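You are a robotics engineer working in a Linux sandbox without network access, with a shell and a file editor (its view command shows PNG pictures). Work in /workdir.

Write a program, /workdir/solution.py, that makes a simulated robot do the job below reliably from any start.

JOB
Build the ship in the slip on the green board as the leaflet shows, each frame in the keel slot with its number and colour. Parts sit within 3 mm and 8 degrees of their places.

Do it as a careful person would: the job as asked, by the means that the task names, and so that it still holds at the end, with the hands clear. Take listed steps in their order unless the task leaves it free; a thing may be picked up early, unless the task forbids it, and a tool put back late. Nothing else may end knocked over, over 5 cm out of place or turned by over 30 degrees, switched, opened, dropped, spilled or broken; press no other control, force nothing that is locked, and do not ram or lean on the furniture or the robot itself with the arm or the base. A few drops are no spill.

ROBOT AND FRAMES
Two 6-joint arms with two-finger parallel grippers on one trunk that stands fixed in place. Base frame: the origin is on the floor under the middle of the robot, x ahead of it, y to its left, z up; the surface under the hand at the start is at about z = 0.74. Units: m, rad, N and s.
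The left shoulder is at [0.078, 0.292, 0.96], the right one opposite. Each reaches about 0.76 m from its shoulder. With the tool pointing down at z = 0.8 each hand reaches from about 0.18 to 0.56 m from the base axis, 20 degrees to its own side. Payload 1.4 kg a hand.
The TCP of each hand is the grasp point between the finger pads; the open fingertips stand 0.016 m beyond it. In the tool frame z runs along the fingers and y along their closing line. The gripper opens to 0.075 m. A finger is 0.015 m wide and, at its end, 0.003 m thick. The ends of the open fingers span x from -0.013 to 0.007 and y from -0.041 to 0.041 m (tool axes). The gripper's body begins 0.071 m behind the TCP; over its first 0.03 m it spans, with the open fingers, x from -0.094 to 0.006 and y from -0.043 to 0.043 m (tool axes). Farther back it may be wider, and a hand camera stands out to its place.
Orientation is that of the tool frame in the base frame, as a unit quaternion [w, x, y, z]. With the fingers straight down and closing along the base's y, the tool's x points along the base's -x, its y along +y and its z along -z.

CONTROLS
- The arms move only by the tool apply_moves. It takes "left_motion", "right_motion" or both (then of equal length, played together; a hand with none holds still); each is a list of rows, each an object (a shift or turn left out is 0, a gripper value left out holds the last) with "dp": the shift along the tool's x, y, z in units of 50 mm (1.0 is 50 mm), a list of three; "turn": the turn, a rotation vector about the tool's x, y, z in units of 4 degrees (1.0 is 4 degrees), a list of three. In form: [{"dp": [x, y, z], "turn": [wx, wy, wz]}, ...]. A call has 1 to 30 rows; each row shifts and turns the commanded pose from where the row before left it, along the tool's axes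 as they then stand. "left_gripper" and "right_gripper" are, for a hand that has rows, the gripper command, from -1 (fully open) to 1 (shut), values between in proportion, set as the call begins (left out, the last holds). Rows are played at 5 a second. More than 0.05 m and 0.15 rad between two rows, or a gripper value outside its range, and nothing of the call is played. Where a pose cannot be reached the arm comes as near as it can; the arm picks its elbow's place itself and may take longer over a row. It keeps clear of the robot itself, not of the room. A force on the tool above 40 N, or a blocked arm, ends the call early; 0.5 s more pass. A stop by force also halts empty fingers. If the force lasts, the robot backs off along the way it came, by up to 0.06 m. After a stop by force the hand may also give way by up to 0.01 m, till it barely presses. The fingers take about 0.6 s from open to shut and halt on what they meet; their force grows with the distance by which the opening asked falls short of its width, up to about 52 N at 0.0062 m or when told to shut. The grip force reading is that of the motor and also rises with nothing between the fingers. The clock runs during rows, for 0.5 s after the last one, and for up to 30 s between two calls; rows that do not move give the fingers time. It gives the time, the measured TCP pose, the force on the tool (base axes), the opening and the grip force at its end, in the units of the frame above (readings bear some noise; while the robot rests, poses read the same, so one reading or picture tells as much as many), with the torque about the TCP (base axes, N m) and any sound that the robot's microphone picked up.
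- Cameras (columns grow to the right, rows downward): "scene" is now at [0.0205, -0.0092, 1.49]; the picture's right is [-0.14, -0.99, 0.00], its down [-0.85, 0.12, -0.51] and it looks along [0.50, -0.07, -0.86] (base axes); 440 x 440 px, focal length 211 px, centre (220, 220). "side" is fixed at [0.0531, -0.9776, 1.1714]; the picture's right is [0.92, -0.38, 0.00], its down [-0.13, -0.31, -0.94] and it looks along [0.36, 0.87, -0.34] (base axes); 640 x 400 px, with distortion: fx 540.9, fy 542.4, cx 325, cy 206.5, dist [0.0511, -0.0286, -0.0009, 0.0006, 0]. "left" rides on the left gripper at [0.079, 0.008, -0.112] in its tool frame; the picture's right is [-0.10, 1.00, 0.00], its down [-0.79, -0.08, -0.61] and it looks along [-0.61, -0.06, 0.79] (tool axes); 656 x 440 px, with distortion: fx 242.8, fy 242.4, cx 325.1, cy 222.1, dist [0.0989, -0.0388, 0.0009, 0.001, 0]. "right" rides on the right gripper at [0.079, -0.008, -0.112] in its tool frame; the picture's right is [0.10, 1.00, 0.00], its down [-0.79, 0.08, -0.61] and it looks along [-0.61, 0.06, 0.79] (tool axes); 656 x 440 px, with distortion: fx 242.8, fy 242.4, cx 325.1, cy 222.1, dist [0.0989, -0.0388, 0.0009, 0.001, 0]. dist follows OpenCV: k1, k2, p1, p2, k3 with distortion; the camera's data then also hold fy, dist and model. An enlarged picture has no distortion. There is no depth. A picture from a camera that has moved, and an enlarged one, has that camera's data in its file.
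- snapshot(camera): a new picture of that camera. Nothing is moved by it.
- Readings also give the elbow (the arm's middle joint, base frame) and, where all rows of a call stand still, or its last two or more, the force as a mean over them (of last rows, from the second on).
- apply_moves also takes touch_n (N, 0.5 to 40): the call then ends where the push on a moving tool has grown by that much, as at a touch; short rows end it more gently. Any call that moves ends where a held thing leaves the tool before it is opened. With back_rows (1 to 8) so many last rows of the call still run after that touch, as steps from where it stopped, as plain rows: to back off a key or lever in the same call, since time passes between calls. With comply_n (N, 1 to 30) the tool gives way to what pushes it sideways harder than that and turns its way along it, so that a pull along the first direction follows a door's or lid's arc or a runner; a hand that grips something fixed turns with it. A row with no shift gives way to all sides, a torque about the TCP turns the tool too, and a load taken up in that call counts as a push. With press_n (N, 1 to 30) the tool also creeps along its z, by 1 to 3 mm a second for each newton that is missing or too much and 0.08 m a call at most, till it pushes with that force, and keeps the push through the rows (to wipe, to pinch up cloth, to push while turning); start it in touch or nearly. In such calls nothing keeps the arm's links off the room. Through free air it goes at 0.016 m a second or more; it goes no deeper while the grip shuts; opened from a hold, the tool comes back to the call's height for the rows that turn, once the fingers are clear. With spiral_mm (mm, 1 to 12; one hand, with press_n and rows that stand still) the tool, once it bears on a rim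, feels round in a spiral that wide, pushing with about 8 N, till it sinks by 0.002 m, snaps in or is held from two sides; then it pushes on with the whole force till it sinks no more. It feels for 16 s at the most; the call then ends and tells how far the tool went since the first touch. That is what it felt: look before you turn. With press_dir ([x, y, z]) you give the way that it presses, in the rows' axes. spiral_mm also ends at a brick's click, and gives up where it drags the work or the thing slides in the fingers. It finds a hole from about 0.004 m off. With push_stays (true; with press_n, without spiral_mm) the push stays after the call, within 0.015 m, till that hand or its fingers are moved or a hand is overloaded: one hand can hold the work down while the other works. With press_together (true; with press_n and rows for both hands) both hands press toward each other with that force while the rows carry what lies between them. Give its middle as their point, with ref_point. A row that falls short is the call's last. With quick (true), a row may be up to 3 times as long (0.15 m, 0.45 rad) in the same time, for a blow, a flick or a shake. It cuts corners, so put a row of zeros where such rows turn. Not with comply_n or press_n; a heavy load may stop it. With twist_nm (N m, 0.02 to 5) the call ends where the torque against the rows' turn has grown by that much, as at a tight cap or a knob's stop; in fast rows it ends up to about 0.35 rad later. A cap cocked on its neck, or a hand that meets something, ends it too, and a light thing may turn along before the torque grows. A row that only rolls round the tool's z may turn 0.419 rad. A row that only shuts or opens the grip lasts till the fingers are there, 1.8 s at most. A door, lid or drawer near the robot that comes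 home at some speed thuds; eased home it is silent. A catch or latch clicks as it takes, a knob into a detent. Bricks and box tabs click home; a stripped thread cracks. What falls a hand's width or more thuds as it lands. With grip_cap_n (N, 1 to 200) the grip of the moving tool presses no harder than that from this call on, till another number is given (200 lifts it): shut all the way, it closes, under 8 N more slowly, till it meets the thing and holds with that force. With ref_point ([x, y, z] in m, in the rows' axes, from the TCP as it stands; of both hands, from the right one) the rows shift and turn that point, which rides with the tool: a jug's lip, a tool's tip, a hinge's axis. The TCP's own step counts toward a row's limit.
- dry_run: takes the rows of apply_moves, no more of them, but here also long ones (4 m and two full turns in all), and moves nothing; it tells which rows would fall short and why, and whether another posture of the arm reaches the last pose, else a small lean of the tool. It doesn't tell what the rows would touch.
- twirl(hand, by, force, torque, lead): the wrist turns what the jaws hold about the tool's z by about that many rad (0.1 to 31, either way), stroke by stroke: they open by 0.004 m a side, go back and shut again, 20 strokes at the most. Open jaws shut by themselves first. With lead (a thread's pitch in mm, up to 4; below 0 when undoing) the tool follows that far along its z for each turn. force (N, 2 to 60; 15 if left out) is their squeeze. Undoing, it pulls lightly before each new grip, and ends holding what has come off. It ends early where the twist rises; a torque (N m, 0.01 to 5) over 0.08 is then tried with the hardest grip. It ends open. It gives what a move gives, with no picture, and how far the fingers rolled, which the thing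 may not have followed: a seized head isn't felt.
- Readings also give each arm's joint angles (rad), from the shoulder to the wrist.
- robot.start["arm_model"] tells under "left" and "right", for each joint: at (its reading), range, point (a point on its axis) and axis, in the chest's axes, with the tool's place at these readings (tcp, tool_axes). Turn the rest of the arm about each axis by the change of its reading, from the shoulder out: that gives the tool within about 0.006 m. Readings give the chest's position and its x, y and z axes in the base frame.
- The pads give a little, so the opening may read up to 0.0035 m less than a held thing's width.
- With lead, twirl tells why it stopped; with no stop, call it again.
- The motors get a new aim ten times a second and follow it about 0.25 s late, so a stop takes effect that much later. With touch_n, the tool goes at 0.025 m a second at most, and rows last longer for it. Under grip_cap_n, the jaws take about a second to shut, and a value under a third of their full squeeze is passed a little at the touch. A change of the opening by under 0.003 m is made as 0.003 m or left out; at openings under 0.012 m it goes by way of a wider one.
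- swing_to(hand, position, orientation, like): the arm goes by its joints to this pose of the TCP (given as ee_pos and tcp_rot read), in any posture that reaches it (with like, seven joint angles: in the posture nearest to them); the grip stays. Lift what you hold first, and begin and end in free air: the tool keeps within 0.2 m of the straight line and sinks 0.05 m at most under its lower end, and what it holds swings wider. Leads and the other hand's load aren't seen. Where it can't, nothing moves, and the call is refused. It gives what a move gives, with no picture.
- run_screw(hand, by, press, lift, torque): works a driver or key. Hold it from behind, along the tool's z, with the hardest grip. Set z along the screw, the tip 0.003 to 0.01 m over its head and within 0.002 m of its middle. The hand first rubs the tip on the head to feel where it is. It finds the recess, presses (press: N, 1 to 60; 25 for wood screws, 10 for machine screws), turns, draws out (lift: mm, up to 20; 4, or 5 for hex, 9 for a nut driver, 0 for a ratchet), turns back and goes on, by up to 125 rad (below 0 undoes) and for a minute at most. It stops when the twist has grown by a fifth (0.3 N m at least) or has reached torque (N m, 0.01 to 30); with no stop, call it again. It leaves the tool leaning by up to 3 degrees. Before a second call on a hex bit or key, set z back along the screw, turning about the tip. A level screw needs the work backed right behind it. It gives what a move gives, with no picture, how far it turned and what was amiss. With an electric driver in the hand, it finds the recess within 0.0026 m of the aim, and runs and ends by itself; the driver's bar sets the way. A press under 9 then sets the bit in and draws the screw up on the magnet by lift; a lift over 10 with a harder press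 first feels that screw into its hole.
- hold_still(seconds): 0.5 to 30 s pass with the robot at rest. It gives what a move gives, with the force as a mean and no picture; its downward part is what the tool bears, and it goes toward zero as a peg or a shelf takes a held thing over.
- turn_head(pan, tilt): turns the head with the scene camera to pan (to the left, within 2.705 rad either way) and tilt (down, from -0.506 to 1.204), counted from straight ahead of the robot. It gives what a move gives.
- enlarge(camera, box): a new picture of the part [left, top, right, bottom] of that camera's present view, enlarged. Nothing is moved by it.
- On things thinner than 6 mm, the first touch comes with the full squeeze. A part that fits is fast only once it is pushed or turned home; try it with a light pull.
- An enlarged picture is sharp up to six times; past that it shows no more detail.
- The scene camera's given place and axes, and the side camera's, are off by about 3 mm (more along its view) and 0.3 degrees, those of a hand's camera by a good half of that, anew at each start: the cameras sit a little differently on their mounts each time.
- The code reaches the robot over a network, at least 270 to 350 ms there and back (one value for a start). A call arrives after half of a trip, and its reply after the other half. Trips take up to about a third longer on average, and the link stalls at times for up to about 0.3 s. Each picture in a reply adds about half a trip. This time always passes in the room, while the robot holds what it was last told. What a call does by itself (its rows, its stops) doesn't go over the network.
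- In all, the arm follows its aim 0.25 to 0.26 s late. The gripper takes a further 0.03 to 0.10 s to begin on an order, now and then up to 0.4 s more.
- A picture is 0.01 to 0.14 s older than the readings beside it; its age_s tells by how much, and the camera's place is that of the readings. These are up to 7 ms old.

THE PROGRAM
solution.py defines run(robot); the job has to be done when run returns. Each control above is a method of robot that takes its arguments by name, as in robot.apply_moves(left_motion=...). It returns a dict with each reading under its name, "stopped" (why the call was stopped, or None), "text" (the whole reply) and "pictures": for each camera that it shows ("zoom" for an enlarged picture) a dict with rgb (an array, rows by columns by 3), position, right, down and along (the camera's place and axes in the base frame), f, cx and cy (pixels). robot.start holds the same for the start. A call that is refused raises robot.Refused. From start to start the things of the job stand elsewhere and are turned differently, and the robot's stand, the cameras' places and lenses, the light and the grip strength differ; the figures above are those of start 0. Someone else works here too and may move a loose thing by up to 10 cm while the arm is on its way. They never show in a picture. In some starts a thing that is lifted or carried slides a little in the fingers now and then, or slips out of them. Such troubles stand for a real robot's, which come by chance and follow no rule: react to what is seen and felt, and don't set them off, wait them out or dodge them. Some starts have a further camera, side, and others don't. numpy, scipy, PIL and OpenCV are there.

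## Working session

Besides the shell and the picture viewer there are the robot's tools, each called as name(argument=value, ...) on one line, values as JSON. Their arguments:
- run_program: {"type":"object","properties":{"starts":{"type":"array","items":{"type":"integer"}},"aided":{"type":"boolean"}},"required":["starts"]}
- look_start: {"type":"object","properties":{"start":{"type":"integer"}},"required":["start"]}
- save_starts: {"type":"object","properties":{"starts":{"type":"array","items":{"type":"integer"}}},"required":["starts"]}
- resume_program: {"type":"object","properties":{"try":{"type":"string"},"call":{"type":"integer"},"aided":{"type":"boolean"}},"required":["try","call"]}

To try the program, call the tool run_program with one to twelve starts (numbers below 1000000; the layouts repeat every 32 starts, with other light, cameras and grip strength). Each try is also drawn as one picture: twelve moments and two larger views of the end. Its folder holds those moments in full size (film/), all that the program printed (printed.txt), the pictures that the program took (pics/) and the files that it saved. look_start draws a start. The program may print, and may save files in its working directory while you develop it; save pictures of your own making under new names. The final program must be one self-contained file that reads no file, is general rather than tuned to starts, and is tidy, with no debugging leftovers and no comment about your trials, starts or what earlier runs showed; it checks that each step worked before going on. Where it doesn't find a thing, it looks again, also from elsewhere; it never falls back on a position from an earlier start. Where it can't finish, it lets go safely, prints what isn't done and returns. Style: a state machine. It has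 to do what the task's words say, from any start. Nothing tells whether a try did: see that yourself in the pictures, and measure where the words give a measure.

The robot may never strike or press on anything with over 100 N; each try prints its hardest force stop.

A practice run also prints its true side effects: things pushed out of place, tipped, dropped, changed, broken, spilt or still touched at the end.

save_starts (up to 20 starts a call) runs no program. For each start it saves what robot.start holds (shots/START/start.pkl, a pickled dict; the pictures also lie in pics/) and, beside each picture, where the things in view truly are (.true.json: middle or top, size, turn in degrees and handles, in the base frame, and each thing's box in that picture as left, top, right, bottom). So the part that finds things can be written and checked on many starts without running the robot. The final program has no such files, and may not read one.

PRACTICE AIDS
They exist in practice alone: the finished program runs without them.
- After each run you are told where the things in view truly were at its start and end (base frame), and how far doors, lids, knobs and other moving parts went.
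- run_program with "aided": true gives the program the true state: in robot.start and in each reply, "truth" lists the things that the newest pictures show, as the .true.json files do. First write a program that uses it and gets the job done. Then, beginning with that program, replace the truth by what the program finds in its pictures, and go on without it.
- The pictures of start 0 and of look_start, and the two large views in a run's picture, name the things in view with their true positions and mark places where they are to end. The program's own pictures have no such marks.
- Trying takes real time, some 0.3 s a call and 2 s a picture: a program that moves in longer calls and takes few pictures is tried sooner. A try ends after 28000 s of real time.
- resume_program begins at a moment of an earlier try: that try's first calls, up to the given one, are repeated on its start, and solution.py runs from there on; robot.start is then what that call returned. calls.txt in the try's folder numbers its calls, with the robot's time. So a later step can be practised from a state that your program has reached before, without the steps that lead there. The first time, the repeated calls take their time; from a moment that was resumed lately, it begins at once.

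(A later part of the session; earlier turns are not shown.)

```bash
cd /workdir && cat src/70_plan.py
```

```text
# ----------------------------------------------------------------------------- grips and places

Place = namedtuple("Place", "host local gates caught")  # a pose on a host, and the way down to it, as for a Kind
Plan = namedtuple("Plan", "cost arm grip width rest place")
BOARD_WAY, STAND_WAY = ([(6, 6), HOME], 4), ([(15, 15), (5, 5), HOME], 7)
SPARE = 0.010                                           # the fingers open this much wider than the part
REGRIP = 9                                              # the cost of putting a part down on its way
BLIND = 20                                              # the cost of something between the camera and the pads
TIGHTNESS = [-1, 0, 1, 2, 3, 5, 8, 12], [np.inf, np.inf, 9, 5, 2.5, 1, 0.3, 0]


def seat_of(part):
    return Place(part.host, part.seat, part.kind.gates, part.kind.caught)


def tightness(room):
    return np.array(TIGHTNESS[1] + [0])[np.searchsorted(TIGHTNESS[0], room)]


def tool_costs(arm, stages, skin, relief):
    """How bad it is for the arm to take up, one after another, the tool poses in each column of `stages`."""
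    which, seeds, sums = np.flatnonzero(stages[0][:, 2, 2] < -0.3), None, 0
    costs = np.full(len(stages[0]), np.inf)
    for tools in stages:
        if len(which):
            q, reached = arm.linkage.solve(tools[which], seeds)
            sums = sums + np.where(reached, strain(arm.linkage, q) / 2, np.inf)
            which, seeds, sums = which[sums < np.inf], q[sums < np.inf], sums[sums < np.inf]
        if len(which):
            room, gap = room_at(arm, seeds, skin, relief)
            sums += tightness(room) + np.where(gap < 4, np.inf, np.maximum(30 - gap, 0) / 8 + np.maximum(10 - gap, 0))
    sight = apply(stages[0][which], np.linspace(PAD, arm.camera.local[:3, 3], 40)[4:])
    costs[which] = sums + BLIND * ((relief.clearance(sight) < 0) + np.interp(beam_gap(sight), (2, 6, 14), (5, 1, 0)))
    return costs


def grip_costs(arms, part, T, relief, wanted, gate=(0, 0)):
    """By arm, twin and grip, how bad the wanted grips are with the part at T and on its way there through a gate."""
    costs = np.full((len(arms), *part.grips.shape[:2]), np.inf)
    for width in np.unique(part.widths[wanted]):
        chosen = wanted & (part.widths == width)
        grips = part.grips[:, chosen].reshape(-1, 4, 4)
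        tilted = T @ moving_ends(part.ends(grips), np.outer(np.subtract(gate, gate[0]), (0, 0, MM))) @ grips
        stages = [T @ grips, aloft(tilted, max(0.04, gate[0] * MM + 0.015))]
        for arm, table in zip(arms, costs):
            table[:, chosen] = tool_costs(arm, stages, arm.skin(width + SPARE), relief).reshape(len(table), -1)
    return costs


def own_costs(arm, part, board):
    """How bad each grip is in itself, and by the room that the part leaves the hand; low grips need it fallen."""
    costs = np.full(len(part.widths), np.inf)
    for rest in {0, part.rest}:
        T = raised(board, 0.2) @ part.rests[rest]
        relief = Relief(board, [Body(part.shape, T)])
        for width in np.unique(part.widths[part.grip_rests == rest]):
            chosen = (part.grip_rests == rest) & (part.widths == width)
            costs[chosen] = tightness(relief.clearance(apply(T @ part.grips[0, chosen], arm.skin(width + SPARE)))) / 2
    return costs + part.dislikes


def picking_costs(bench, arms, part, relief):
    """By arm, twin and grip, how bad it is to take the part as it lies."""
    own = own_costs(arms[0], part, bench.board.pose)
    return own + grip_costs(arms, part, part.pose, relief, own < np.inf)


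def suit_grips(bench, arms, part, relief):
    """Where the usual grips all take the part badly, tries those between them; gives the least cost of taking it."""
    costs = {}
    for offsets in itertools.product((0, -5, 5), (0, -2.3, 2.3)):
        part.draw_up_grips(*offsets)
        costs[offsets] = picking_costs(bench, arms, part, relief).min() + 2 * any(offsets)
        if costs[0, 0] < 10:
            break
    part.draw_up_grips(*min(costs, key=costs.get))
    return min(costs.values())


def free_places(bench, part, rest, relief, near):
    """Yields places where the part can be put down, with their cost: empty stands, then spots near `near`.

    A part that had fallen into this rest may stay so, and a stubby one may be put down aslant, to right itself.
    """
    stands = [(*stand, yaw) for stand in part.kind.stands for yaw in (0, np.pi)[:2 - part.round]]
    stands += [(*block, yaw) for block in KEEL_BLOCKS for yaw in (-np.pi / 2, np.pi / 2)] * part.is_frame
    for local in standing(np.reshape(stands, (-1, 3)) * (MM, MM, 1)):
        if relief.clearance(apply(raised(bench.board.pose @ local, 0.017), part.skin)) >= 5:
            yield 0, Place(bench.board, local, *STAND_WAY)
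    shares = {0: 12 * bool(stands)}                     # shares of the part's fall, with their cost
    if rest:
        shares.update({1: 0} if stands else {1: 0, 0.2: 3})
    rests = dict(zip(shares, part.resting(np.outer(list(shares), part.falls[rest]))))
    spots = np.array(list(itertools.product(np.arange(-0.19, 0.12, 0.015), np.arange(-0.4, 0.4, 0.015))))
    spots = spots[np.argsort(norm(apply(bench.board.pose, np.c_[spots, np.zeros(len(spots))])[:, :2] - near, axis=1))]
    taken = {}
    for spot, yaw, share in itertools.product(spots, np.array([0, 45, -45, 90, -90, 135, -135, 180]) * DEG, shares):
        local = flat_pose(*spot, 0, yaw) @ rests[share]
        if (part.round and yaw and not share) or over_edge(apply(local, part.shape.corners)).max() > -0.003:
            continue
        if all(norm(spot - other) > 0.04 for other in taken.setdefault((yaw, share), [])):
            if relief.clearance(apply(raised(bench.board.pose @ local, 0.013), part.skin)) >= 12:
                taken[yaw, share].append(spot)
                yield shares[share], Place(bench.board, local, *BOARD_WAY)


def putting_costs(bench, arm, part, places):
    """How bad it is to put a part down at each of these places on the board, as the hand now holds it."""
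    tools = raised(bench.board.pose @ np.array([place.local for place in places]) @ inv(part.local), 0.003)
    return tool_costs(arm, [tools, aloft(tools, 0.04)], arm.skin(arm.width + SPARE), bench.relief(but=part))


def resting_place(bench, arm, part, rest):
    """The best place to put down the held part, upright if it can be; None if there is none."""
    free = itertools.islice(free_places(bench, part, rest, bench.relief(but=part), (0.35, 0.15 * arm.side)), 100)
    extras, places = zip(*[(extra + 15 * (1 - place.local[2, 2]), place._replace(local=place.local @ spin))
                           for extra, place in free for spin in part.spins])
    costs = extras + putting_costs(bench, arm, part, places)
    return places[np.argmin(costs)] if costs.min() < np.inf else None


def viewpoint(bench, arms, target):
    """The arm and the tool's pose from which a hand's camera sees a point, and not as the head does."""
    yaws, leans = np.array(list(itertools.product(range(0, 360, 30), (0, -20, 20, 40)))).T * DEG
    turns, relief, choices = np.array([tool_turn(*angles) for angles in zip(yaws, leans)]), bench.relief(), []
    for arm in arms:
        sight = apply(arm.camera.local, np.outer(np.linspace(0.1, 1, 19), (0, -0.07, 0.25)))
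        tools = pose(target, turns) @ pose(-sight[-1])
        costs = tool_costs(arm, [tools], np.vstack([arm.skin(Arm.FULL_OPENING), sight[:-4]]), relief)
        likeness = turns @ unit(sight[-1] - arm.camera.local[:3, 3]) @ unit(target - bench.head.pose[:3, 3])
        costs += 4 * leans ** 2 + 2 * arm.parked + 40 * np.maximum(likeness - 0.75, 0)
        choices.append((costs.min(), arm, tools[np.argmin(costs)]))
    cost, arm, T = min(choices, key=lambda choice: choice[0])
    return (arm, T) if cost < np.inf else (None, None)


def hemmed_in(bench, arms, fetched):
    """A loose part that the growing ship would put out of reach or sight, or one that was fetched and still lies."""
    for part in bench.parts:
        if part.kind.stands or not part.found or part.failures >= 7 or fetched.count(part) >= 4:
            continue
        if part in fetched and not part.astray:
            if part.rest:
                return part
            continue
        then = suit_grips(bench, arms, part, bench.relief_at_turn(part))
        if then > 4 and then > suit_grips(bench, arms, part, bench.relief(but=part)) + 4:
            return part
    return None


def make_plan(bench, arms, part, early=False):
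    """The arm, the grip and the place for the first move of the cheapest chain that brings the part to its seat.

    If it is early for the part, the chain's last move has to wait for its turn, with the part upright till then.
    """
    relief = bench.relief(but=part)
    suit_grips(bench, arms, part, relief)
    own, later = own_costs(arms[0], part, bench.board.pose), bench.relief_at_turn(part) if early else relief
    wanted, seat = own < np.inf, part.final_pose if early else part.host.pose @ part.seat
    pick = picking_costs(bench, arms, part, relief) + 0.7 * np.array([[[arm.parked]] for arm in arms])
    for T in part.tried:
        shift, turn = pose_gap(T, part.pose @ part.grips.reshape(-1, 4, 4))
        pick += 6 * np.exp(-(shift / 0.03) ** 2 - (turn / 0.5) ** 2).reshape(pick.shape[1:])
    places, extras, lasts = [seat_of(part)], [0], [np.inf]
    tables = [grip_costs(arms, part, seat, later, wanted, part.kind.gates[0])]
    best_case = pick.min() + (tables[0] + own).min() + REGRIP + 2
    side = sum(arms[np.argmin(costs.min((1, 2)))].side for costs in (pick, tables[0] + own))
    more = itertools.islice(free_places(bench, part, part.rest, relief, (0.34, 0.12 * side)), 160)
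    while True:
        least = np.min(tables, 2)
        moves, onward = np.min(least[:, None] + least + own, (2, 3)), np.r_[0, np.full(len(places) - 1, np.inf)]
        moves[:, 0] = lasts
        for _ in range(3):
            onward[1:] = (np.min(moves + onward, 1) + extras + REGRIP)[1:]
        onward[0] = np.inf if early else 0
        totals = pick.min(1) + least + onward[:, None, None]
        extra, place = next(more, (np.inf, None))
        if totals.min() <= best_case + extra:
            break
        T = bench.board.pose @ place.local
        places.append(place)
        extras.append(extra)
        tables.append(grip_costs(arms, part, T, relief, wanted))
        retaken = grip_costs(arms, part, T, later, wanted & (T[2, 2] > 0.9)) if early else tables[-1]
        lasts.append(np.min(retaken.min(1) + least[0] + own))
    if totals.min() == np.inf:
        raise Trouble(f"no grip brings the {part.name} to its place")
    goal, hand, index = np.unravel_index(np.argmin(totals), totals.shape)
    taken, put = np.argmin(pick[hand, :, index]), np.argmin(tables[goal][hand, :, index])
    place = places[goal]._replace(local=places[goal].local @ part.spins[put - taken])
    return Plan(totals.min(), arms[hand], part.grips[taken, index], part.widths[index], part.rest, place)
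```

```bash
cd /workdir && cat src/80_build.py
```

```text
# ----------------------------------------------------------------------------- the state machine

class Builder:
    """Builds the ship. Each state is a method that does one step, checks it, and returns the next state."""
    MOST_FAILURES, MOST_RIGHTINGS, MOST_MISHAPS = 11, 30, 70

    def __init__(self, robot):
        self.robot = robot
        self.bench = Workbench(robot)
        self.arms = [Arm(robot, hand) for hand in HANDS]
        self.arm = self.part = self.plan = None
        self.anchor = None                  # the held part's pose in the hand; None while the hand is empty
        self.origin = None                  # the place on the board from which it was taken
        self.aim = np.zeros((2, 3))         # how far beside their places the held part's two ends are aimed
        self.fetched = []                   # parts that were brought into reach ahead of their turn
        self.uninspected = []               # parts on deck that may have been disturbed since they were last seen
        self.mishaps = self.rightings = 0

    def run(self):
        state = self.prepare
        while state:
            try:
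                state = state()
            except (Trouble, self.robot.Refused) as trouble:
                print(f"{state.__name__}: {trouble}")
                self.mishaps += 1
                state = self.recover if self.mishaps < self.MOST_MISHAPS else None
        missing = [part.name for part in self.bench.parts if not part.seated]
        print("Not done: " + ", ".join(missing) if missing else "The ship is built.")

    # --- states

    def prepare(self):
        for arm in self.arms:
            arm.swing(arm.park_pose())
            arm.set_fingers(Arm.FULL_OPENING)
            arm.parked = True
        return self.survey

    def survey(self):
        self.park(self.arms)
        self.bench.survey(self.bench.overview())
        return self.choose

    def choose(self):
        waiting = [part for part in self.bench.parts if not part.seated]
        if not waiting:
            return self.inspect
        if waiting[0].failures >= self.MOST_FAILURES:
            return self.finish
        untouched = len(waiting) == len(self.bench.parts)
        for part in waiting if untouched else waiting[:1]:
            if part.merit < SURE and part.unsearched:
                self.part = part
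                return self.comb
        early = hemmed_in(self.bench, self.arms, self.fetched) if untouched else None
        self.part = early or waiting[0]
        if not self.part.found:
            return self.seek
        self.plan = make_plan(self.bench, self.arms, self.part, early=bool(early))
        self.take(self.plan.arm)
        return self.approach if self.arm.calibrated else self.calibrate

    def calibrate(self):
        """Learns from a few looks at the board where the hand and its camera truly are."""
        arm, bench = self.arm, self.bench
        for x, y, z, yaw, lean in [(0.3, 0.14, 0.96, 0, 5), (0.32, 0.2, 0.92, -50, 5), (0.34, 0.02, 0.92, 35, 20)]:
            y = arm.side * y + 0.5 * bench.board.pose[1, 3]
            self.go(arm, pose((x, y, z), tool_turn(arm.side * yaw * DEG, lean * DEG)), Arm.FULL_OPENING)
            view, bodies = arm.view(), bench.bodies() + arm.fingers
            if not arm.calibrated:
                match_colours(view, bodies, arm.tool, arm.doubt())
            free = {arm.tool: leeway(0.004, 1 * DEG), arm.camera: leeway(0.0015, 0)}
            fit = Fit([view], bodies, bench.landmarks + arm.fingers, free, [0.01, 0.004, 0.002, 0.001], 60)
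            if fit.support(bench.landmarks)[0] > 0.42:
                arm.trust(fit.covariance(arm.tool))
                arm.calibrated = True
            else:
                fit.undo()
        if not arm.calibrated:
            raise Trouble(f"the {arm.hand} camera does not make out the board")
        return self.choose

    def approach(self):
        """Goes to just over the part and finds it in the hand's camera."""
        part, plan = self.part, self.plan
        self.go(self.arm, self.hover(), plan.width + SPARE)
        before, seen = part.pose, self.look_at_loose(0.003)
        if seen:
            part.merit = max(part.merit, SURE)
            if pose_gap(before, part.pose)[0] > 0.008:
                return self.choose
        part.tried.append(part.pose @ plan.grip)
        return self.grasp if seen else self.seek

    def grasp(self):
        arm, part, plan = self.arm, self.part, self.plan
        arm.lower(part.pose @ plan.grip)
        if not self.look_at_loose(0.0015):
            arm.lift(0.045)
            return self.seek
        goal = raised(part.pose @ plan.grip, -0.0015 * bool(part.rest))
        if pose_gap(arm.tool.pose, goal)[0] > 0.002:
            arm.lower(goal)
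        if pose_gap(arm.tool.pose, goal)[0] > 0.005:
            raise Trouble(f"the fingers do not get down to the {part.name}")
        arm.set_fingers(0)
        if not self.holds():
            raise Trouble(f"the fingers shut to {arm.width / MM:.1f} mm on the {part.name}")
        self.origin = Place(part.parent, part.local, *BOARD_WAY) if part.parent is self.bench.board else None
        part.hang_on(arm.tool)
        self.anchor = part.local = squeezed(part, plan.grip)
        self.aim = np.zeros((2, 3))
        lying = inv(plan.place.host.pose) @ part.pose
        local = part.twin(plan.place.local, lying)
        if self.depth() > 0 and pose_gap(local, lying)[1] < 20 * DEG:       # it is part of the way in already
            self.plan = plan._replace(place=plan.place._replace(local=local))
            self.look_at_load(slack=1)
            return self.work_in
        arm.lift(0.035)
        self.look_at_load(slack=1, with_place=False)
        return self.carry

    def carry(self):
        place, self.aim = self.plan.place, np.zeros((2, 3))
        self.go(self.arm, raised(self.tool_at(place.gates[0]), 0.012))
        self.look_at_load(slack=1)
        if place.host is self.bench.board and place is not self.origin:
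            if putting_costs(self.bench, self.arm, self.part, [place])[0] == np.inf:
                raise Trouble(f"the hand has no room to put down the {self.part.name}")
        return self.line_up

    def line_up(self):
        """Brings the part to just over its place."""
        gate = self.plan.place.gates[0]
        self.aim[:] = self.bias() + self.groping(0)
        for attempt in range(8):
            self.arm.lower(self.tool_at(gate))
            self.look_at_load()
            if norm((self.gaps() - self.aim)[:, :2], axis=1).max() < 0.001 + 0.0003 * attempt:
                return self.work_in
        raise Trouble(f"the {self.part.name} cannot be lined up")

    def work_in(self):
        """Lowers the part from gate to gate. Where it lands on a rim, it is lifted a little and aimed anew.

        Once its place has caught it, lifting could pull the ship apart: it is only pushed, and then let go.
        """
        arm, gates = self.arm, self.plan.place.gates
        allowed = np.array(gates[1:]) * MM + 0.003 + 0.0012 * self.part.long
        level = pushes = hops = trim = 0
        offset = self.groping(0)
        for _ in range(40):
            gaps = self.gaps() - offset
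            across = norm(gaps[:, :2], axis=1).max()
            before, level = level, 1 + (gaps[:, 2] < allowed).all(1).sum()
            if across > 0.007:
                break
            if level == len(gates) or (self.caught(hops) and level <= before and pushes >= 2):
                stepped = self.part.kind is MAST and self.plan.place.host is self.part.host
                return self.straighten if stepped else self.release
            if level > before:
                pushes = hops = 0
                arm.glide(self.pressed(level, 0, gaps), Arm.CREEP)
            elif self.caught(hops) or (level == before and not pushes and across < 0.0012):
                pushes += 1
                arm.glide(self.pressed(level, pushes, gaps), Arm.CREEP)
            else:
                pushes, hops = 0, hops + 1
                in_slot = self.part.is_frame and level > 1
                trim = np.clip(0.7 * trim - 0.4 * gaps, -0.002, 0.002) * (1, not in_slot, 0)
                offset = self.groping(hops)
                self.aim = self.bias() + offset + trim
                top = raised(self.tool_at(gates[level - 1]), 0.010 if level == 1 else 0.004)
                arm.descend(top, self.tool_at(gates[level]))
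            self.look_at_load()
        raise Trouble(f"the {self.part.name} does not go in")

    def straighten(self):
        """Pressing may have canted the ship in its slip. It is drawn upright by the mast before that is let go."""
        arm, keel = self.arm, self.bench.parts[0]
        self.aim, trim = np.zeros((2, 3)), np.zeros(3)
        for attempt in range(6):
            keel.local = keel.seat
            goal = self.tool_at((0, 0))
            miss = (goal - arm.tool.pose)[:3, 3] * (1, 1, 0)
            if attempt and norm(miss) < 0.0006 + 0.0001 * attempt:
                break
            trim = np.clip(trim + 0.8 * miss * bool(attempt), -0.004, 0.004)
            arm.glide(shifted(goal, trim), Arm.CREEP / 2)
            self.look_at_load()
        return self.release

    def release(self):
        arm, part, place = self.arm, self.part, self.plan.place
        arm.play(arm.eased())
        arm.set_fingers(self.plan.width + SPARE)
        part.hang_on(place.host)
        self.anchor, part.astray = None, False
        on_deck = [other for other in self.bench.parts if other.host.parent is self.bench.parts[0]]
        self.uninspected = [other for other in on_deck if other is not part or part.kind is MAST]
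        arm.lift(self.hover()[2, 3] - arm.tool.pose[2, 3] + 0.005)
        return self.check

    def check(self):
        """Looks whether the part is where it was meant to be put."""
        part, place = self.part, self.plan.place
        part.local = place.local
        if place.host is self.bench.board and not part.rest:                # put down aslant, it rights itself
            part.local = flat_pose(*place.local[:2, 3], 0, yaw_of(place.local))
        if not self.look_at_loose(0.0015):
            return self.seek
        if place.host is part.host:
            middle = pose(part.shape.middle)
            shift, turn = pose_gap(part.local @ middle, place.local @ middle)
            if shift > 0.0035 or turn > 7 * DEG:
                raise Trouble(f"the {part.name} sits {shift / MM:.1f} mm and {turn / DEG:.1f} degrees off")
            part.local, part.seated = part.local if part.is_frame else part.seat, True
        elif place is not self.origin and part is not next(part for part in self.bench.parts if not part.seated):
            self.fetched.append(part)
        return self.choose

    def inspect(self):
        """With the hands clear, looks whether all that stands on deck is still there, and the masts are plumb."""
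        self.park(self.arms)
        while self.uninspected:
            part = self.part = self.uninspected.pop()
            sway = self.bench.sway(part)
            if sway == np.inf:
                return self.look_closer
            if sway > 0.0025 and part.kind is MAST:
                print(f"inspect: the {part.name} leans by {sway / MM:.1f} mm")
                part.seated, self.rightings = False, self.rightings + 1
                return self.choose if self.rightings <= self.MOST_RIGHTINGS else self.finish
        return self.finish

    def look_closer(self):
        """Brings a hand's camera to a part that the head does not make out in its seat."""
        part = self.part
        part.seated = False
        arm, T = viewpoint(self.bench, [arm for arm in self.arms if arm.calibrated], part.middle)
        if not arm:
            return self.seek
        self.take(arm)
        self.go(arm, T, Arm.FULL_OPENING)
        self.plan = self.plan._replace(place=seat_of(part))
        return self.check

    def seek(self):
        """Starts the search for a part that is not where it was thought to be."""
        part = self.part
        part.hang_on(self.bench.board)
        part.merit, part.astray, part.failures = 0, True, part.failures + 1
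        return self.survey

    def comb(self):
        """Looks for the part with a hand's camera, in the next of the areas where it may be."""
        bench, part = self.bench, self.part
        arm, T = viewpoint(bench, self.arms, apply(bench.board.pose, (*part.unsearched[0][0], 0)))
        if arm:
            self.take(arm)
            if not arm.calibrated:
                return self.calibrate
        spot, half = part.unsearched.pop(0)
        if arm:
            self.go(arm, T, Arm.FULL_OPENING)
            corners = np.c_[spot + half * [(1, 1), (1, -1), (-1, 1), (-1, -1)], np.zeros(4)]
            view = arm.view(apply(bench.board.pose, corners))
            self.look([view], {})
            bench.views.append(view.keep(arm.fingers))
            bench.find(part, (spot, half))
        return self.choose

    def recover(self):
        """Brings the arm back under control after a step that went wrong."""
        part, arm = self.part, self.arm
        if part:
            part.failures += 1
        if arm is None:
            return self.prepare
        if self.anchor is not None and self.holds():
            if self.caught():
                return self.release
            arm.lift(max(self.depth(), 0) + 0.017)
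            if part.failures > self.MOST_FAILURES + 2:
                return self.let_go
            return self.carry if part.failures % 2 and part.failures < self.MOST_FAILURES else self.set_down
        dropped, self.anchor = self.anchor is not None, None
        if not arm.parked:
            arm.set_fingers(max(arm.width, self.plan.width + SPARE if self.plan else 0))
            if self.bench.relief().clearance(apply(arm.tool.pose, arm.skin(arm.width))) < 12:
                arm.lift(0.035)
        return self.seek if dropped else self.choose

    def set_down(self):
        """Gives up this grip: the part is put on the board, to be taken anew."""
        place = resting_place(self.bench, self.arm, self.part, self.plan.rest) or self.origin
        if not place:
            raise Trouble(f"there is no place to put down the {self.part.name}")
        self.plan = self.plan._replace(place=place)
        return self.carry

    def let_go(self):
        """The last resort: lowers the part until it is about to touch something, and opens the hand."""
        arm, part = self.arm, self.part
        skin, drops = np.vstack([arm.skin(arm.width), apply(part.local, part.skin)]), np.arange(0, 0.3, 0.002)
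        room = self.bench.relief(but=part).clearance(apply(raised(arm.tool.pose, -drops), skin))
        arm.glide(raised(arm.tool.pose, -drops[np.argmax(room < 0)]), 2 * Arm.CREEP)
        part.hang_on(self.bench.board)
        self.anchor = None
        arm.set_fingers(self.plan.width + SPARE)
        arm.lift(0.045)
        return self.finish

    def finish(self):
        self.park(self.arms)

    # --- moving

    def go(self, arm, T, opening=None):
        """Takes a clear way to a pose, with whatever the hand holds."""
        held = self.part if self.anchor is not None and arm is self.arm else None
        skin = arm.skin(max(arm.width, opening or 0))
        if held:
            skin = np.vstack([skin, apply(held.local, held.skin)])
        path = find_path(arm, arm.postures(T[None])[0], skin, self.bench.relief(but=held))
        arm.travel(path, 0.7 if held else 1, opening)

    def park(self, arms):
        for arm in arms:
            if not arm.parked:
                self.go(arm, arm.park_pose())
                arm.parked = True

    def take(self, arm):
        """Makes this the working arm, and gets the other out of its way."""
        self.park([other for other in self.arms if other is not arm])
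        self.arm = arm

    def hover(self):
        """The tool's pose over its grip on the part, with the fingertips clear of the part."""
        T = self.part.pose @ self.plan.grip
        top = apply(self.part.pose, self.part.skin)[:, 2].max()
        return aloft(T, top + 0.015 - apply(T, (0, 0, 0.016))[2])

    def ends(self):
        """The part's leading and trailing end as they are to lie, in the axes of its host."""
        return apply(self.plan.place.local, self.part.ends(self.plan.grip))

    def gaps(self):
        """How far the two ends are from there."""
        return apply(inv(self.plan.place.host.pose) @ self.part.pose, self.part.ends(self.plan.grip)) - self.ends()

    def depth(self):
        """How far the part is below its first gate, if it is over its place."""
        gaps = self.gaps()
        return self.plan.place.gates[0][0] * MM - gaps[:, 2].min() if norm(gaps[:, :2], axis=1).max() < 0.012 else -1

    def caught(self, misses=0):
        """Whether the place guides the part. The fingertips may stop a stubby one early, though it is well centred."""
        gaps = self.gaps()
        early = min(0.5 * misses, 2.2) * (self.part.stubby and norm(gaps[:, :2], axis=1).max() < 0.0013)
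        return self.depth() > 0 and gaps[:, 2].max() < (self.plan.place.caught + early) * MM

    def bias(self):
        """A part that touches down is shoved outward by the yielding arm, so it is aimed a little inward."""
        return 0.001 * self.arm.inward() @ self.plan.place.host.pose[:3, :3] * (1, 1, 0)

    def groping(self, misses):
        """Where to try for the way in after so many misses. A frame tends to look nearer to the camera than it is."""
        if not self.part.is_frame:
            return RNG.normal(0, np.clip(misses - 3, 0, 5) * 0.00017, 3) * (1, 1, 0)
        to_camera = (inv(self.plan.place.host.pose) @ self.arm.tool.pose)[:3, 0] * (1, 1, 0)
        return unit(to_camera) * MM * np.take([0.7, 0.7, 1.5, 2.3, 0.7, 3.2, -0.5, 2.3, 4.2, -1.7], misses, mode="wrap")

    def tool_at(self, gate):
        """The tool's pose that holds the part over its place, with its two ends at the gate's heights."""
        place, shifts = self.plan.place, self.aim + np.outer(gate, (0, 0, MM))
        return place.host.pose @ moving_ends(self.ends(), shifts) @ place.local @ inv(self.part.local)

    def pressed(self, level, pushes, gaps):
        """The tool's aim for pressing the part through a gate. It slants inward, or the part would wedge itself."""
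        gates = np.array(self.plan.place.gates) * MM
        lead = min(0.2 * np.min(gates[level - 1] - gates[level]), 0.003) * (level == len(gates) - 1)
        down = max(0.002 + 0.003 * pushes - np.max(gaps[:, 2] - gates[level]), 0)
        slant = min(lead + 0.002 * pushes, 0.005)
        return shifted(self.tool_at(gates[level] / MM), slant * self.arm.inward() - (0, 0, down))

    def holds(self):
        return max(self.plan.width - 0.007, 0.0008) < self.arm.width < self.plan.width + 0.003

    # --- looking

    def look(self, views, subjects, reach=0.0):
        """Fits the tool, and the subjects within their leeway, to the hand's view and any further ones.

        After a long move, or if the view shows too little that stands still, the hand's whole picture is added.
        """
        bench, arm = self.bench, self.arm
        steady = bench.landmarks + [part for part in bench.parts if part.seated]
        watched = steady + [part for part in subjects if part not in steady]
        free = {view.camera: leeway(0.0005, 0.03 * DEG) for view in views if view.camera is not arm.camera}
        free[bench.slip] = leeway((0.0005, 0.0005, 0), (0, 0, 0.15 * DEG))
        for host in (part for part in bench.parts if part.seated and part in (bench.parts[0], self.part.host)):
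            host.local, free[host] = host.seat, host.play()
        for wide in (False, True)[arm.fresh:]:
            reaches = [max(reach, 0.008 if wide else 0.004), 0.003, 0.0015]
            doubt = arm.doubt() * (2 if wide and not arm.fresh else 1)
            own = views[:1] + ([self.take_bearings(steady, doubt)] if wide else [])
            nodes = {arm.tool: doubt, **free, **subjects}
            fit = Fit(own + views[1:], bench.bodies() + arm.fingers, watched, nodes, reaches, 40)
            support, count = fit.support(steady, own)
            if support > (0.3 if wide else 0.45) and support * count > 40:
                arm.trust(fit.covariance(arm.tool))
                return fit
            fit.undo()
        raise Trouble(f"the {arm.hand} camera does not make out the board")

    def take_bearings(self, steady, doubt):
        """Places the tool by the hand's whole picture. The board's grid fits a cell off too, so these are tried."""
        tool, view, bodies = self.arm.tool, self.arm.view(), self.bench.bodies() + self.arm.fingers
        expected = tool.local
        results = [(0.3, expected)]
        Fit([view], bodies, steady, {tool: doubt}, [0.008, 0.003], 40)
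        for T in shifted(tool.local, GRID * MM * np.array(list(itertools.product((0, -1, 1), (0, -1, 1), [0])))):
            tool.local = T
            support = Fit([view], bodies, steady, {tool: leeway(0.001, 0.2 * DEG)}, [0.002], 1).support()[0]
            results.append((support - 2.2 * pose_gap(expected, T)[0], T))
        tool.local = max(results, key=lambda result: result[0])[1]
        return view

    def look_at_loose(self, shift):
        """Whether the part is seen where it should be; its pose is set by what is seen."""
        part, expected = self.part, self.part.local
        views = [self.arm.view(np.vstack([apply(part.pose, part.skin), apply(self.arm.tool.pose, (0, 0, 0.016))]))]
        if part.parent is self.bench.board:
            basis, scales = self.bench.resting_leeway(part, shift, np.clip(1.5 * shift / part.size, 1 * DEG, 5 * DEG)), [1]
        else:
            turn = np.clip(2 * shift / norm(part.shape.high - part.shape.low), 1.5 * DEG, 4 * DEG)
            basis, scales = part.leeway(0.7 * shift, turn, np.zeros(3)), [1, 3]
            if part.kind is HOUSE:          # seen from its end, it fits nearly as well farther along the line of sight
                scales.insert(0, 0.35)
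        results = []
        for scale in scales:
            part.local = expected
            support = self.look(views, {part: scale * basis}, max(2 + 2 * scale, 4) * shift).support([part], views)[0]
            results.append((support - 0.06 * len(results), part.local))
            if support > 0.6:
                break
        support, part.local = max(results, key=lambda result: result[0])
        return support > 0.35

    def look_at_load(self, slack=0, with_place=True):
        """Measures how the part lies in the hand and, if asked, where its place is.

        With slack, or if it is not seen where it was, it may have slid in the fingers. A long part swivels
        between the pads, which the head's camera sees better than the hand's.
        """
        arm, part, place = self.arm, self.part, self.plan.place
        if not self.holds():
            raise Trouble(f"the {part.name} has left the hand")
        points = apply(part.pose, part.skin)
        if with_place:
            points = np.vstack([points, apply(place.host.pose @ place.local, part.skin)])
        views = [arm.view(points)] + ([self.bench.head_view(points)] if part.long else [])
        results = []
        for scale in (1 + slack, 8):
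            part.local = self.anchor
            fit = self.look(views, {part: part.slippage(scale)}, scale * 0.002 + 0.004 * part.long)
            support, count = fit.support([part], views[:1])
            moved = np.abs(fit.x[fit.spans[part]]).max() * scale > 2 - part.long
            results.append((support - 0.06 * len(results), part.local, moved or slack))
            if support > 0.5 and not slack:
                break
        support, part.local, moved = max(results, key=lambda result: result[0])
        if support < 0.25 and count > 20:
            part.local = self.anchor
            raise Trouble(f"the {part.name} is not seen in the hand")
        if moved:
            self.anchor = part.local


def squeezed(part, grip):
    """The part's pose in the hand once the fingers have shut and brought it between them."""
    spot, line = apply(grip, PAD), grip[:3, 1]
    if (part.round or part.kind.widths is ALL_ROUND) and abs(line[2]) < 0.7:
        line = unit(part.local[1, :3] * (1, 1, 0))
    T = turned_about(apply(part.local, spot), np.cross(part.local[:3, :3] @ line, (0, 1, 0))) @ part.local
    return shifted(T, (0, -apply(T, spot)[1], 0))


def run(robot):
    Builder(robot).run()
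```

```bash
cd /workdir && cat src/50_arm.py src/55_room.py
```

```text
# ----------------------------------------------------------------------------- arms

def reading_pose(reply, hand):
    w, x, y, z = reply[hand + "_tcp_rot"]
    return pose(reply[hand + "_ee_pos"], Rotation.from_quat([x, y, z, w]).as_matrix())


def aloft(T, height):
    """The tool's pose when lifted by so much. Close to the robot's beam it draws back along its fingers instead."""
    along = T[..., :3, 2]
    cramped = (T[..., :1, 3] < SHELF.high[0] + 0.04) & (along[..., :1] < 0)
    return shifted(T, height * np.where(cramped, along / np.minimum(along[..., 2:], -0.5), (0, 0, 1)))


class Linkage:
    """One arm's joints, and how its true pose differs from what the motors read.

    The difference is learnt from the pictures: an offset for each joint, a shift of the whole arm,
    a twist of the tool, and the sag of three joints.
    """
    JOINTS = [0, 1, 3, 4, 5, 6]
    LEAST_BEND = 0.4                        # keeps the elbow from straightening out
    DOUBT = np.r_[np.array([1, 1.5, 1.5, 4, 3, 4]) * DEG, [0.03] * 3, [0.003] * 3, [0.4 * DEG] * 3, 0.02, 0.04, 0.06]
    SCATTER = np.diag(np.r_[[0.001] * 3, [0.25 * DEG] * 3] ** 2)

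    def __init__(self, start, hand):
        model = start["arm_model"][hand]
        chest = pose(start["chest position"], square_up(np.array(start["chest axes"]).T))
        self.zero = np.array(model["at"])[self.JOINTS]
        self.low, self.high = np.array(model["range"])[self.JOINTS].T
        self.low[2] = max(self.low[2], self.LEAST_BEND)
        self.points = apply(chest, np.array(model["point"])[self.JOINTS])
        self.axes = unit(np.array(model["axis"])[self.JOINTS]) @ chest[:3, :3].T
        self.tool = chest @ pose(model["tcp"], square_up(np.array(model["tool_axes"]).T))
        self.cross = skew(self.axes)
        self.ease = 0.03 if hand == "left" else 0.017       # near full stretch, the right arm starts to shake sooner
        self.error, self.doubt = np.zeros(len(self.DOUBT)), np.diag(self.DOUBT ** 2)
        self.learn(self.zero, self.tool, np.diag([0.009 ** 2] * 3 + [1.0] * 3))

    def chain(self, q):
        """The tool's pose, and each joint's axis and a point on it."""
        angle = (q - self.zero)[..., None, None]
        turns = np.eye(3) + np.sin(angle) * self.cross + (1 - np.cos(angle)) * (self.cross @ self.cross)
        links = pose(self.points - (turns @ self.points[..., None])[..., 0], turns)
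        frames = np.stack(list(itertools.accumulate(np.moveaxis(links, -3, 0), np.matmul)), -3)
        axes = (frames[..., :3, :3] @ self.axes[..., None])[..., 0]
        points = (frames[..., :3, :3] @ self.points[..., None])[..., 0] + frames[..., :3, 3]
        return frames[..., 5, :, :] @ self.tool, axes, points

    def read_pose(self, q):
        return self.chain(q)[0]

    def true_chain(self, q, error):
        T, axes, points = self.chain(q)
        levers = (points[..., 5:, :] + T[..., None, :3, 3]) / 2 - points[..., 1:4, :]
        bent = q + error[..., :6]
        bent[..., 1:4] += error[..., 15:] * np.cross(axes[..., 1:4, :], levers)[..., 2]
        T, axes, points = self.chain(bent)
        return shifted(T, error[..., 6:9]) @ twist_pose(error[..., 9:15]), axes, points + error[..., None, 6:9]

    def true_pose(self, q):
        return self.true_chain(q, self.error)[0]

    def sensitivity(self, q):
        nudged = self.true_chain(q, self.error + 1e-5 * np.eye(len(self.error)))[0]
        return pose_twist(inv(self.true_pose(q)) @ nudged).T / 1e-5

    def pose_doubt(self, q):
        slope = self.sensitivity(q)
        return slope @ self.doubt @ slope.T + self.SCATTER

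    def learn(self, q, seen, covariance):
        slope = self.sensitivity(q)
        gain = self.doubt @ slope.T @ inv(slope @ self.doubt @ slope.T + covariance + self.SCATTER)
        self.error = self.error + gain @ pose_twist(inv(self.true_pose(q)) @ seen)
        self.doubt = self.doubt - gain @ slope @ self.doubt + np.diag((0.004 * self.DOUBT) ** 2)

    def seeds(self, goals):
        """Postures to start from, with the elbow up and the wrist unflipped."""
        way = goals[:, :3, 3] - 0.15 * goals[:, :3, 2] - 0.044 * goals[:, :3, 0] - self.points[0]
        q = np.tile([0, 0.4, 1.6, 0.9, np.pi / 2, 0], (len(goals), 1))
        q[:, 0] = np.arctan2(way[:, 1], way[:, 0]) * self.axes[0, 2]
        twist = inv(self.read_pose(q)) @ goals
        roll = np.arctan2(twist[:, 1, 0] - twist[:, 0, 1], twist[:, 0, 0] + twist[:, 1, 1])
        q[:, 5] = np.clip(roll * (self.axes[5] @ self.tool[:3, 2]), self.low[5], self.high[5])
        return q

    def solve(self, goals, seeds=None, true=True):
        """For a stack of tool poses, the joint readings that come nearest, and which of them get there."""
        q = self.seeds(goals) if seeds is None else np.array(np.broadcast_to(seeds, (len(goals), 6)))
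        best, least, active = q.copy(), np.full(len(q), np.inf), np.arange(len(q))
        weight = np.array([1, 1, 1, 0.2, 0.2, 0.2])
        for step in range(30):
            T, axes, points = self.true_chain(q[active], self.error) if true else self.chain(q[active])
            miss = weight * np.c_[(goals[active] - T)[:, :3, 3], rot_vector((goals[active] @ inv(T))[:, :3, :3])]
            size = norm(miss, axis=1)
            going, better = (size > 2e-5) & ((step < 6) | (size < 0.95 * least[active])), size < least[active]
            best[active[better]], least[active[better]] = q[active[better]], size[better]
            active, miss = active[going], miss[going]
            if not len(active):
                break
            slope = np.concatenate([np.cross(axes, T[:, None, :3, 3] - points), axes], 2)[going] * weight
            damping = (1e-5 + 0.1 * size[going, None, None] ** 2) * np.eye(6)
            for _ in range(3):              # each time without the joints that ran into their stops
                change = np.linalg.solve(slope @ slope.swapaxes(1, 2) + damping, slope @ miss[..., None])[..., 0]
                slope *= np.where(change < 0, q[active] > self.low, q[active] < self.high)[..., None]
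            change /= np.maximum(1, 2 * np.abs(change).max(1, keepdims=True))
            q[active] = np.clip(q[active] + change, self.low, self.high)
        return best, least < 2e-4


class Arm:
    """One arm with its hand and camera: where it is, and the calls that move it."""
    FULL_OPENING = 0.075
    ROW_UNITS = np.repeat([0.05, 4 * DEG], 3)
    ROW_GRAIN = np.repeat([0.0001, 0.01 * DEG], 3)          # the robot plays rows in whole multiples of these
    WIND_UP = np.array([1, 0, 0, 0, 1, 1]) * 0.6 * DEG      # takes up the slack in the joints that bear no weight
    CREEP = 0.0015                          # the length of a row in slow moves

    def __init__(self, robot, hand):
        self.robot, self.hand, self.side = robot, hand, 1 if hand == "left" else -1
        self.linkage = Linkage(robot.start, hand)
        self.tool = Node(pose())
        mount = inv(reading_pose(robot.start, hand)) @ camera_pose(robot.start["pictures"][hand])
        self.camera = Node(mount, self.tool)
        self.fingers = [Body(finger_shape(side), pose(), self.tool) for side in (1, -1)]
        self.finger_skins = [np.vstack([fine[fine[:, 2] > -0.01], finger.shape.skin(0.008)])
                             for finger in self.fingers for fine in [finger.shape.skin(0.003)]]
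        self.palm_skin = palm_shape().skin(0.013)
        self.drift = pose()                 # what the last picture showed beyond the linkage's model
        self.fresh = True                   # no picture has been taken since the last long move
        self.lag = np.zeros(6)              # how far the soft joints trail the command as the hand comes down
        self.command = None
        self.parked = self.calibrated = False
        self.read(robot.start)

    def read(self, reply):
        seed = np.array(reply[self.hand + "_joint angles"])[Linkage.JOINTS]
        self.q = self.linkage.solve(reading_pose(reply, self.hand)[None], seed, true=False)[0][0]
        self.width = reply[self.hand + "_grip_width"]
        self.tool.local = self.linkage.true_pose(self.q) @ self.drift
        for finger, side in zip(self.fingers, (1, -1)):
            finger.local = pose((0, side * self.width / 2, 0))

    def doubt(self):
        """The leeway of the tool's pose before a picture is fitted."""
        if self.fresh:
            return 1.3 * np.linalg.cholesky(self.linkage.pose_doubt(self.q))
        return leeway(0.0008, 0.25 * DEG)

    def trust(self, covariance):
        """Takes over the tool's pose as a picture has just shown it."""
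        if self.fresh:
            self.linkage.learn(self.q, self.tool.local, covariance)
        self.drift, self.fresh = inv(self.linkage.true_pose(self.q)) @ self.tool.local, False

    def park_pose(self):
        return pose((0.14, self.side * 0.6, 0.99), tool_turn(self.side * 75 * DEG, 15 * DEG))

    def skin(self, width):
        spread = [skin + (0, side * width / 2, 0) for skin, side in zip(self.finger_skins, (1, -1))]
        return np.vstack(spread + [self.palm_skin])

    def view(self, points=None):
        return zoomed(self.robot, self.hand, self.camera, points, 0.3)

    def swing(self, T):
        """Goes to a pose by the robot's own means, after which its command is known exactly."""
        x, y, z, w = Rotation.from_matrix(T[:3, :3]).as_quat()
        reply = self.robot.swing_to(hand=self.hand, position=T[:3, 3].tolist(), orientation=[w, x, y, z])
        self.command, self.drift, self.fresh = T, pose(), True
        self.read(reply)

    def play(self, joints, opening=None):
        """One row for each of the postures; with an opening, the fingers are set as the rows begin."""
        self.parked = False
        for first in range(0, len(joints), 30):
            rows, command = [], self.command
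            for T in self.linkage.read_pose(joints[first:first + 30]):
                step = np.rint(pose_twist(inv(command) @ T) / self.ROW_GRAIN) * self.ROW_GRAIN
                command = command @ twist_pose(step)
                shift, turn = (step / self.ROW_UNITS).reshape(2, 3).tolist()
                rows.append({"dp": shift, "turn": turn})
            call = {self.hand + "_motion": rows}
            if opening is not None:
                call[self.hand + "_gripper"] = float(1 - 2 * min(opening / self.FULL_OPENING, 1))
            reply = self.robot.apply_moves(**call)
            self.command = command
            self.read(reply)
            if reply["stopped"]:
                self.command = reading_pose(reply, self.hand)
                raise Trouble(f"the {self.hand} arm was stopped: {reply['stopped']}")

    def aim(self):
        return self.linkage.solve(self.command[None], self.q, true=False)[0][0]

    def follow(self, postures, pace=1.0, opening=None):
        """Goes through postures that lie close together, starting and ending gently."""
        postures = np.vstack([self.aim(), postures])
        poses = self.linkage.read_pose(postures)
        shift, turn = pose_gap(poses[:-1], poses[1:])
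        way = np.r_[0, np.cumsum(np.maximum(shift / 0.042, turn / 0.12) + 1e-9)] / pace
        speeds = np.ones(int(way[-1]) + 3)
        speeds[[0, -2, -1]] = 0.45, 0.55, 0.2
        marks = np.cumsum(speeds) / speeds.sum() * way[-1]
        self.play(np.stack([np.interp(marks, way, joint) for joint in postures.T], 1), opening)

    def aimed_pose(self):
        return self.linkage.true_pose(self.aim() - self.lag) @ self.drift

    def postures(self, poses, seeds=None, tolerance=0.008):
        """The joint readings for poses of the tool, which have to be within reach."""
        q = self.linkage.solve(poses, seeds)[0]
        shift, turn = pose_gap(self.linkage.true_pose(q), poses)
        if np.maximum(shift, 0.1 * turn).max() > tolerance:
            raise Trouble(f"the {self.hand} arm cannot reach that far")
        return q

    def line(self, start, end, step, tolerance=0.008):
        """Commands for a straight move in steps of about that length, which ends gently."""
        shift, turn = pose_gap(start, end)
        speeds = np.r_[np.ones(1 + int(max(shift, 0.2 * turn) / step)), 0.5]
        poses = blend(start, end, np.cumsum(speeds) / speeds.sum())
        return self.postures(poses @ inv(self.drift), self.q, tolerance) + self.lag

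    def glide(self, T, step):
        self.play(self.line(self.aimed_pose(), T, step))

    def eased(self):
        """Commands that take off the load with which the hand leans on whatever it touches."""
        return self.line(self.aimed_pose(), self.tool.pose, self.CREEP, np.inf)

    def lift(self, height):
        self.play(np.vstack([self.eased(), self.line(self.tool.pose, aloft(self.tool.pose, height), 0.008, np.inf)]))

    def descend(self, top, T):
        """Comes slowly down from one pose to another, always in the same way, so that the joints trail alike."""
        start = self.tool.pose
        rise = top[2, 3] - start[2, 3]
        corner = aloft(start, rise) if rise > 0 else aloft(top, -rise)
        up = np.vstack([self.eased(), self.line(start, corner, 0.006), self.line(corner, top, 0.006)])
        down = self.line(top, T, self.CREEP)
        wound = np.r_[np.linspace(0, 1, len(up)) ** 3, np.maximum(1 - np.arange(1, len(down) + 1) / min(len(down), 8), 0)]
        self.play(np.vstack([up, down]) + wound[:, None] * self.WIND_UP)

    def lower(self, T):
        """Comes down to a pose in free air, and learns how far the joints trail."""
        self.descend(aloft(T, 0.012), T)
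        trail = self.aim() - self.q - self.lag
        if np.abs(trail).max() < 1.5 * DEG:
            self.lag += 0.3 * trail

    def travel(self, path, pace, opening=None):
        """A long move, after which nothing that the last picture showed holds any more."""
        self.drift, self.fresh = pose(), True
        self.follow(path[1:] + self.lag, pace, opening)

    def inward(self):
        """The level direction from the tool to the shoulder. An upward force bends the arm the other way."""
        return unit((self.linkage.points[0] - self.tool.pose[:3, 3]) * (1, 1, 0))

    def set_fingers(self, opening):
        self.play(np.tile(self.aim(), (4, 1)), opening)


# ----------------------------------------------------------------------------- room to move

class Relief:
    """The height of everything on the bench, grown by a row of margins."""
    MARGINS = np.array([0, 1, 2, 3, 5, 8, 12, 18])
    CORNER, SIZE = np.array([-0.1, -0.9]), (950, 1700)      # the cells are 1 mm wide; heights are in 0.1 mm

    def __init__(self, board, bodies):
        x, y = np.ogrid[:self.SIZE[0], :self.SIZE[1]]
        x, y = x + (self.CORNER[0] - board[0, 3]) / MM, y + (self.CORNER[1] - board[1, 3]) / MM
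        leaflet = np.minimum(1.6 * (x - 150), 270) * (x > 162) * (np.abs(y) < 260)
        clutter = 50.0 * ((y < -590) | (y > 495))
        heights = (10 * (np.maximum(leaflet, clutter) + board[2, 3] / MM - BOARD_THICK)).astype(np.int16)
        tops = []
        for body in bodies:
            T, shape = body.pose, body.hull
            for k in np.flatnonzero(shape.normals @ T[2, :3] > 0.15):
                points = apply(T, shape.points[shape.first[k]:shape.first[k + 1]])
                loops = np.split((points[:, :2] - self.CORNER) / MM, shape.cuts[k])
                tops.append((10 * points[:, 2].max() / MM, loops))
        drawn = np.zeros(self.SIZE, np.int16)
        for height, loops in sorted(tops, key=lambda top: top[0]):
            cv2.fillPoly(drawn, [np.rint(8 * loop[:, ::-1]).astype(np.int32) for loop in loops], height, shift=3)
        layers = [np.maximum(heights, drawn)]
        for grow in np.diff(self.MARGINS).tolist():
            disc = cv2.getStructuringElement(cv2.MORPH_ELLIPSE, (2 * grow + 1, 2 * grow + 1))
            layers.append(cv2.dilate(layers[-1], disc) + 10 * grow)
        self.layers = cv2.merge(layers).reshape(-1, len(layers))

    def under(self, points):
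        cell = np.clip(np.rint((points[..., :2] - self.CORNER) / MM).astype(int), 0, np.array(self.SIZE) - 1)
        return cell[..., 0] * self.SIZE[1] + cell[..., 1]

    def clearance(self, points):
        """For each set of points, the largest of the margins that it keeps, or -1, in mm."""
        over = (10 / MM * points[..., 2:]).astype(np.int16) > self.layers[self.under(points)]
        return np.r_[-1, self.MARGINS][over.all(-2).sum(-1)]

    def settled(self, part, poses, count):
        """Lets the part down from each pose and tips it until its middle is lowest, judged by so many points."""
        skin, middle = RNG.permutation(part.skin)[:count], part.surface.mean(0, keepdims=True)
        for first in (0.01, 0.003):
            points, centres = apply(poses, skin), apply(poses, middle)
            sunk = self.layers[self.under(points), 0] * (MM / 10) - points[..., 2]
            arms = (points - centres)[..., :2]
            gain = inv(3 * arms.swapaxes(1, 2) @ arms / len(skin) + 0.02 ** 2 * np.eye(2))
            slope = np.zeros((len(poses), 2, 1))
            for soft in np.geomspace(first, first / 20, 8):
                left = sunk - (arms @ slope)[..., 0]
                share = np.exp((left - left.max(1, keepdims=True)) / soft)
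                slope += soft * gain @ arms.swapaxes(1, 2) @ (share / share.sum(1, keepdims=True))[..., None]
            turn = np.c_[slope[:, 1], -slope[:, 0], np.zeros(len(poses))]
            poses = raised(turned_about(centres[:, 0], turn) @ poses, (sunk - (arms @ slope)[..., 0]).max(1))
        return poses

    def leant(self, part, poses, fall, count):
        """Tips the part from each upright pose, with its foot on the board, as far as the things round it allow."""
        tipped = poses[:, None] @ part.resting(np.outer(np.linspace(0.85, 0.15, 19), fall))
        points = apply(tipped, RNG.permutation(part.skin)[:count])
        clear = (points[..., 2] > self.layers[self.under(points), 0] * (MM / 10) - 0.003).all(-1)
        return tipped[np.arange(len(poses)), clear.argmax(1)]


def beam_gap(points):
    """For each set of points, how far it keeps from the robot's beam, in mm."""
    return norm(np.maximum(np.maximum(SHELF.low - points, points - SHELF.high), 0), axis=-1).min(-1) / MM


def robot_gap(points, joints):
    """The same for the beam and the arm's own upper links."""
    shoulder, upper = joints[..., 1:2, :], joints[..., 2:3, :] - joints[..., 1:2, :]
    share = np.clip(np.sum((points - shoulder) * upper, -1) / np.sum(upper ** 2, -1), -0.3, 1)
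    link = norm(points - shoulder - share[..., None] * upper, axis=-1) - 0.045
    return np.minimum(beam_gap(points), link.min(-1) / MM)


def link_points(joints):
    """Points on the underside of the forearm and the wrist."""
    centres = np.stack([(joints[:, 2] + joints[:, 3]) / 2, joints[:, 3], joints[:, 4]], 1)
    ring = 0.04 * np.array([(1, 0, -0.5), (-1, 0, -0.5), (0, 1, -0.5), (0, -1, -0.5), (0, 0, -1)])
    return (centres[:, :, None] + ring).reshape(len(joints), -1, 3)


def room_at(arm, q, skin, relief):
    """For each posture, the clearance from the things on the bench and from the robot itself."""
    T, _, joints = arm.linkage.true_chain(q, arm.linkage.error)
    points = apply(T, skin)
    return relief.clearance(np.concatenate([points, link_points(joints)], 1)), robot_gap(points, joints)


def strain(linkage, q):
    """How awkward each posture is: near full stretch, near a joint's stop, or with two wrist axes nearly in line."""
    joints = linkage.chain(q)[2]
    stretch = norm(joints[:, 3] - joints[:, 1], axis=1)
    spare = np.minimum(q - linkage.low, linkage.high - q).min(1)
    excess = [(stretch - 0.46) / linkage.ease, (stretch - 0.502) / 0.004,
              (0.25 - spare) / 0.1, (0.8 - np.sin(q[:, 4])) / 0.1]
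    return np.where((stretch > 0.513) | (spare < 0.06), np.inf, np.sum(np.maximum(excess, 0) ** 2, 0))


def find_path(arm, goal, skin, relief):
    """Postures from the present one to `goal` that keep clear: straight, or lifted and bowed aside."""
    linkage, ends = arm.linkage, np.array([arm.q, goal])
    poses = linkage.true_pose(ends)
    tops = np.r_[np.arange(poses[:, 2, 3].min(), 1.06, 0.015), RNG.uniform(poses[:, 2, 3].min(), 1.06, 150)]
    shifts = RNG.normal(0, 0.05, (len(tops), 2, 3)) * (np.arange(len(tops)) >= len(tops) - 150)[:, None, None]
    shifts[..., 2] = np.maximum(tops[:, None] - poses[:, 2, 3], 0)
    vias = linkage.solve(shifted(poses, shifts).reshape(-1, 4, 4), np.tile(ends, (len(tops), 1)))[0].reshape(-1, 2, 6)
    routes = np.concatenate([np.tile(ends[:1], (len(tops), 1, 1)), vias, np.tile(ends[1:], (len(tops), 1, 1))], 1)
    lengths = 0.5 * np.abs(np.diff(routes, axis=1)).max(2)
    end_room = room_at(arm, ends, skin, relief)
    for margin, robot_margin in ((18, 30), (12, 20), (5, 10)):
        for index in np.argsort(lengths.sum(1) + norm(shifts[..., :2], axis=2).sum(1)):
            way = np.r_[0, np.cumsum(lengths[index] + 1e-9)]
            marks = np.linspace(0, way[-1], 3 + int(way[-1] / 0.012))
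            path = np.stack([np.interp(marks, way, joint) for joint in routes[index].T], 1)
            slack = np.maximum(np.c_[marks, way[-1] - marks] - 0.02, 0) * 150 - 2
            needs = [np.minimum((room + slack).min(1), most) for room, most in zip(end_room, (margin, robot_margin))]
            if all((room >= need[sample]).all() for sample in (slice(2, None, 5), slice(None))
                   for room, need in zip(room_at(arm, path[sample], skin, relief), needs)):
                return path
    raise Trouble(f"there is no clear way for the {arm.hand} arm")
```

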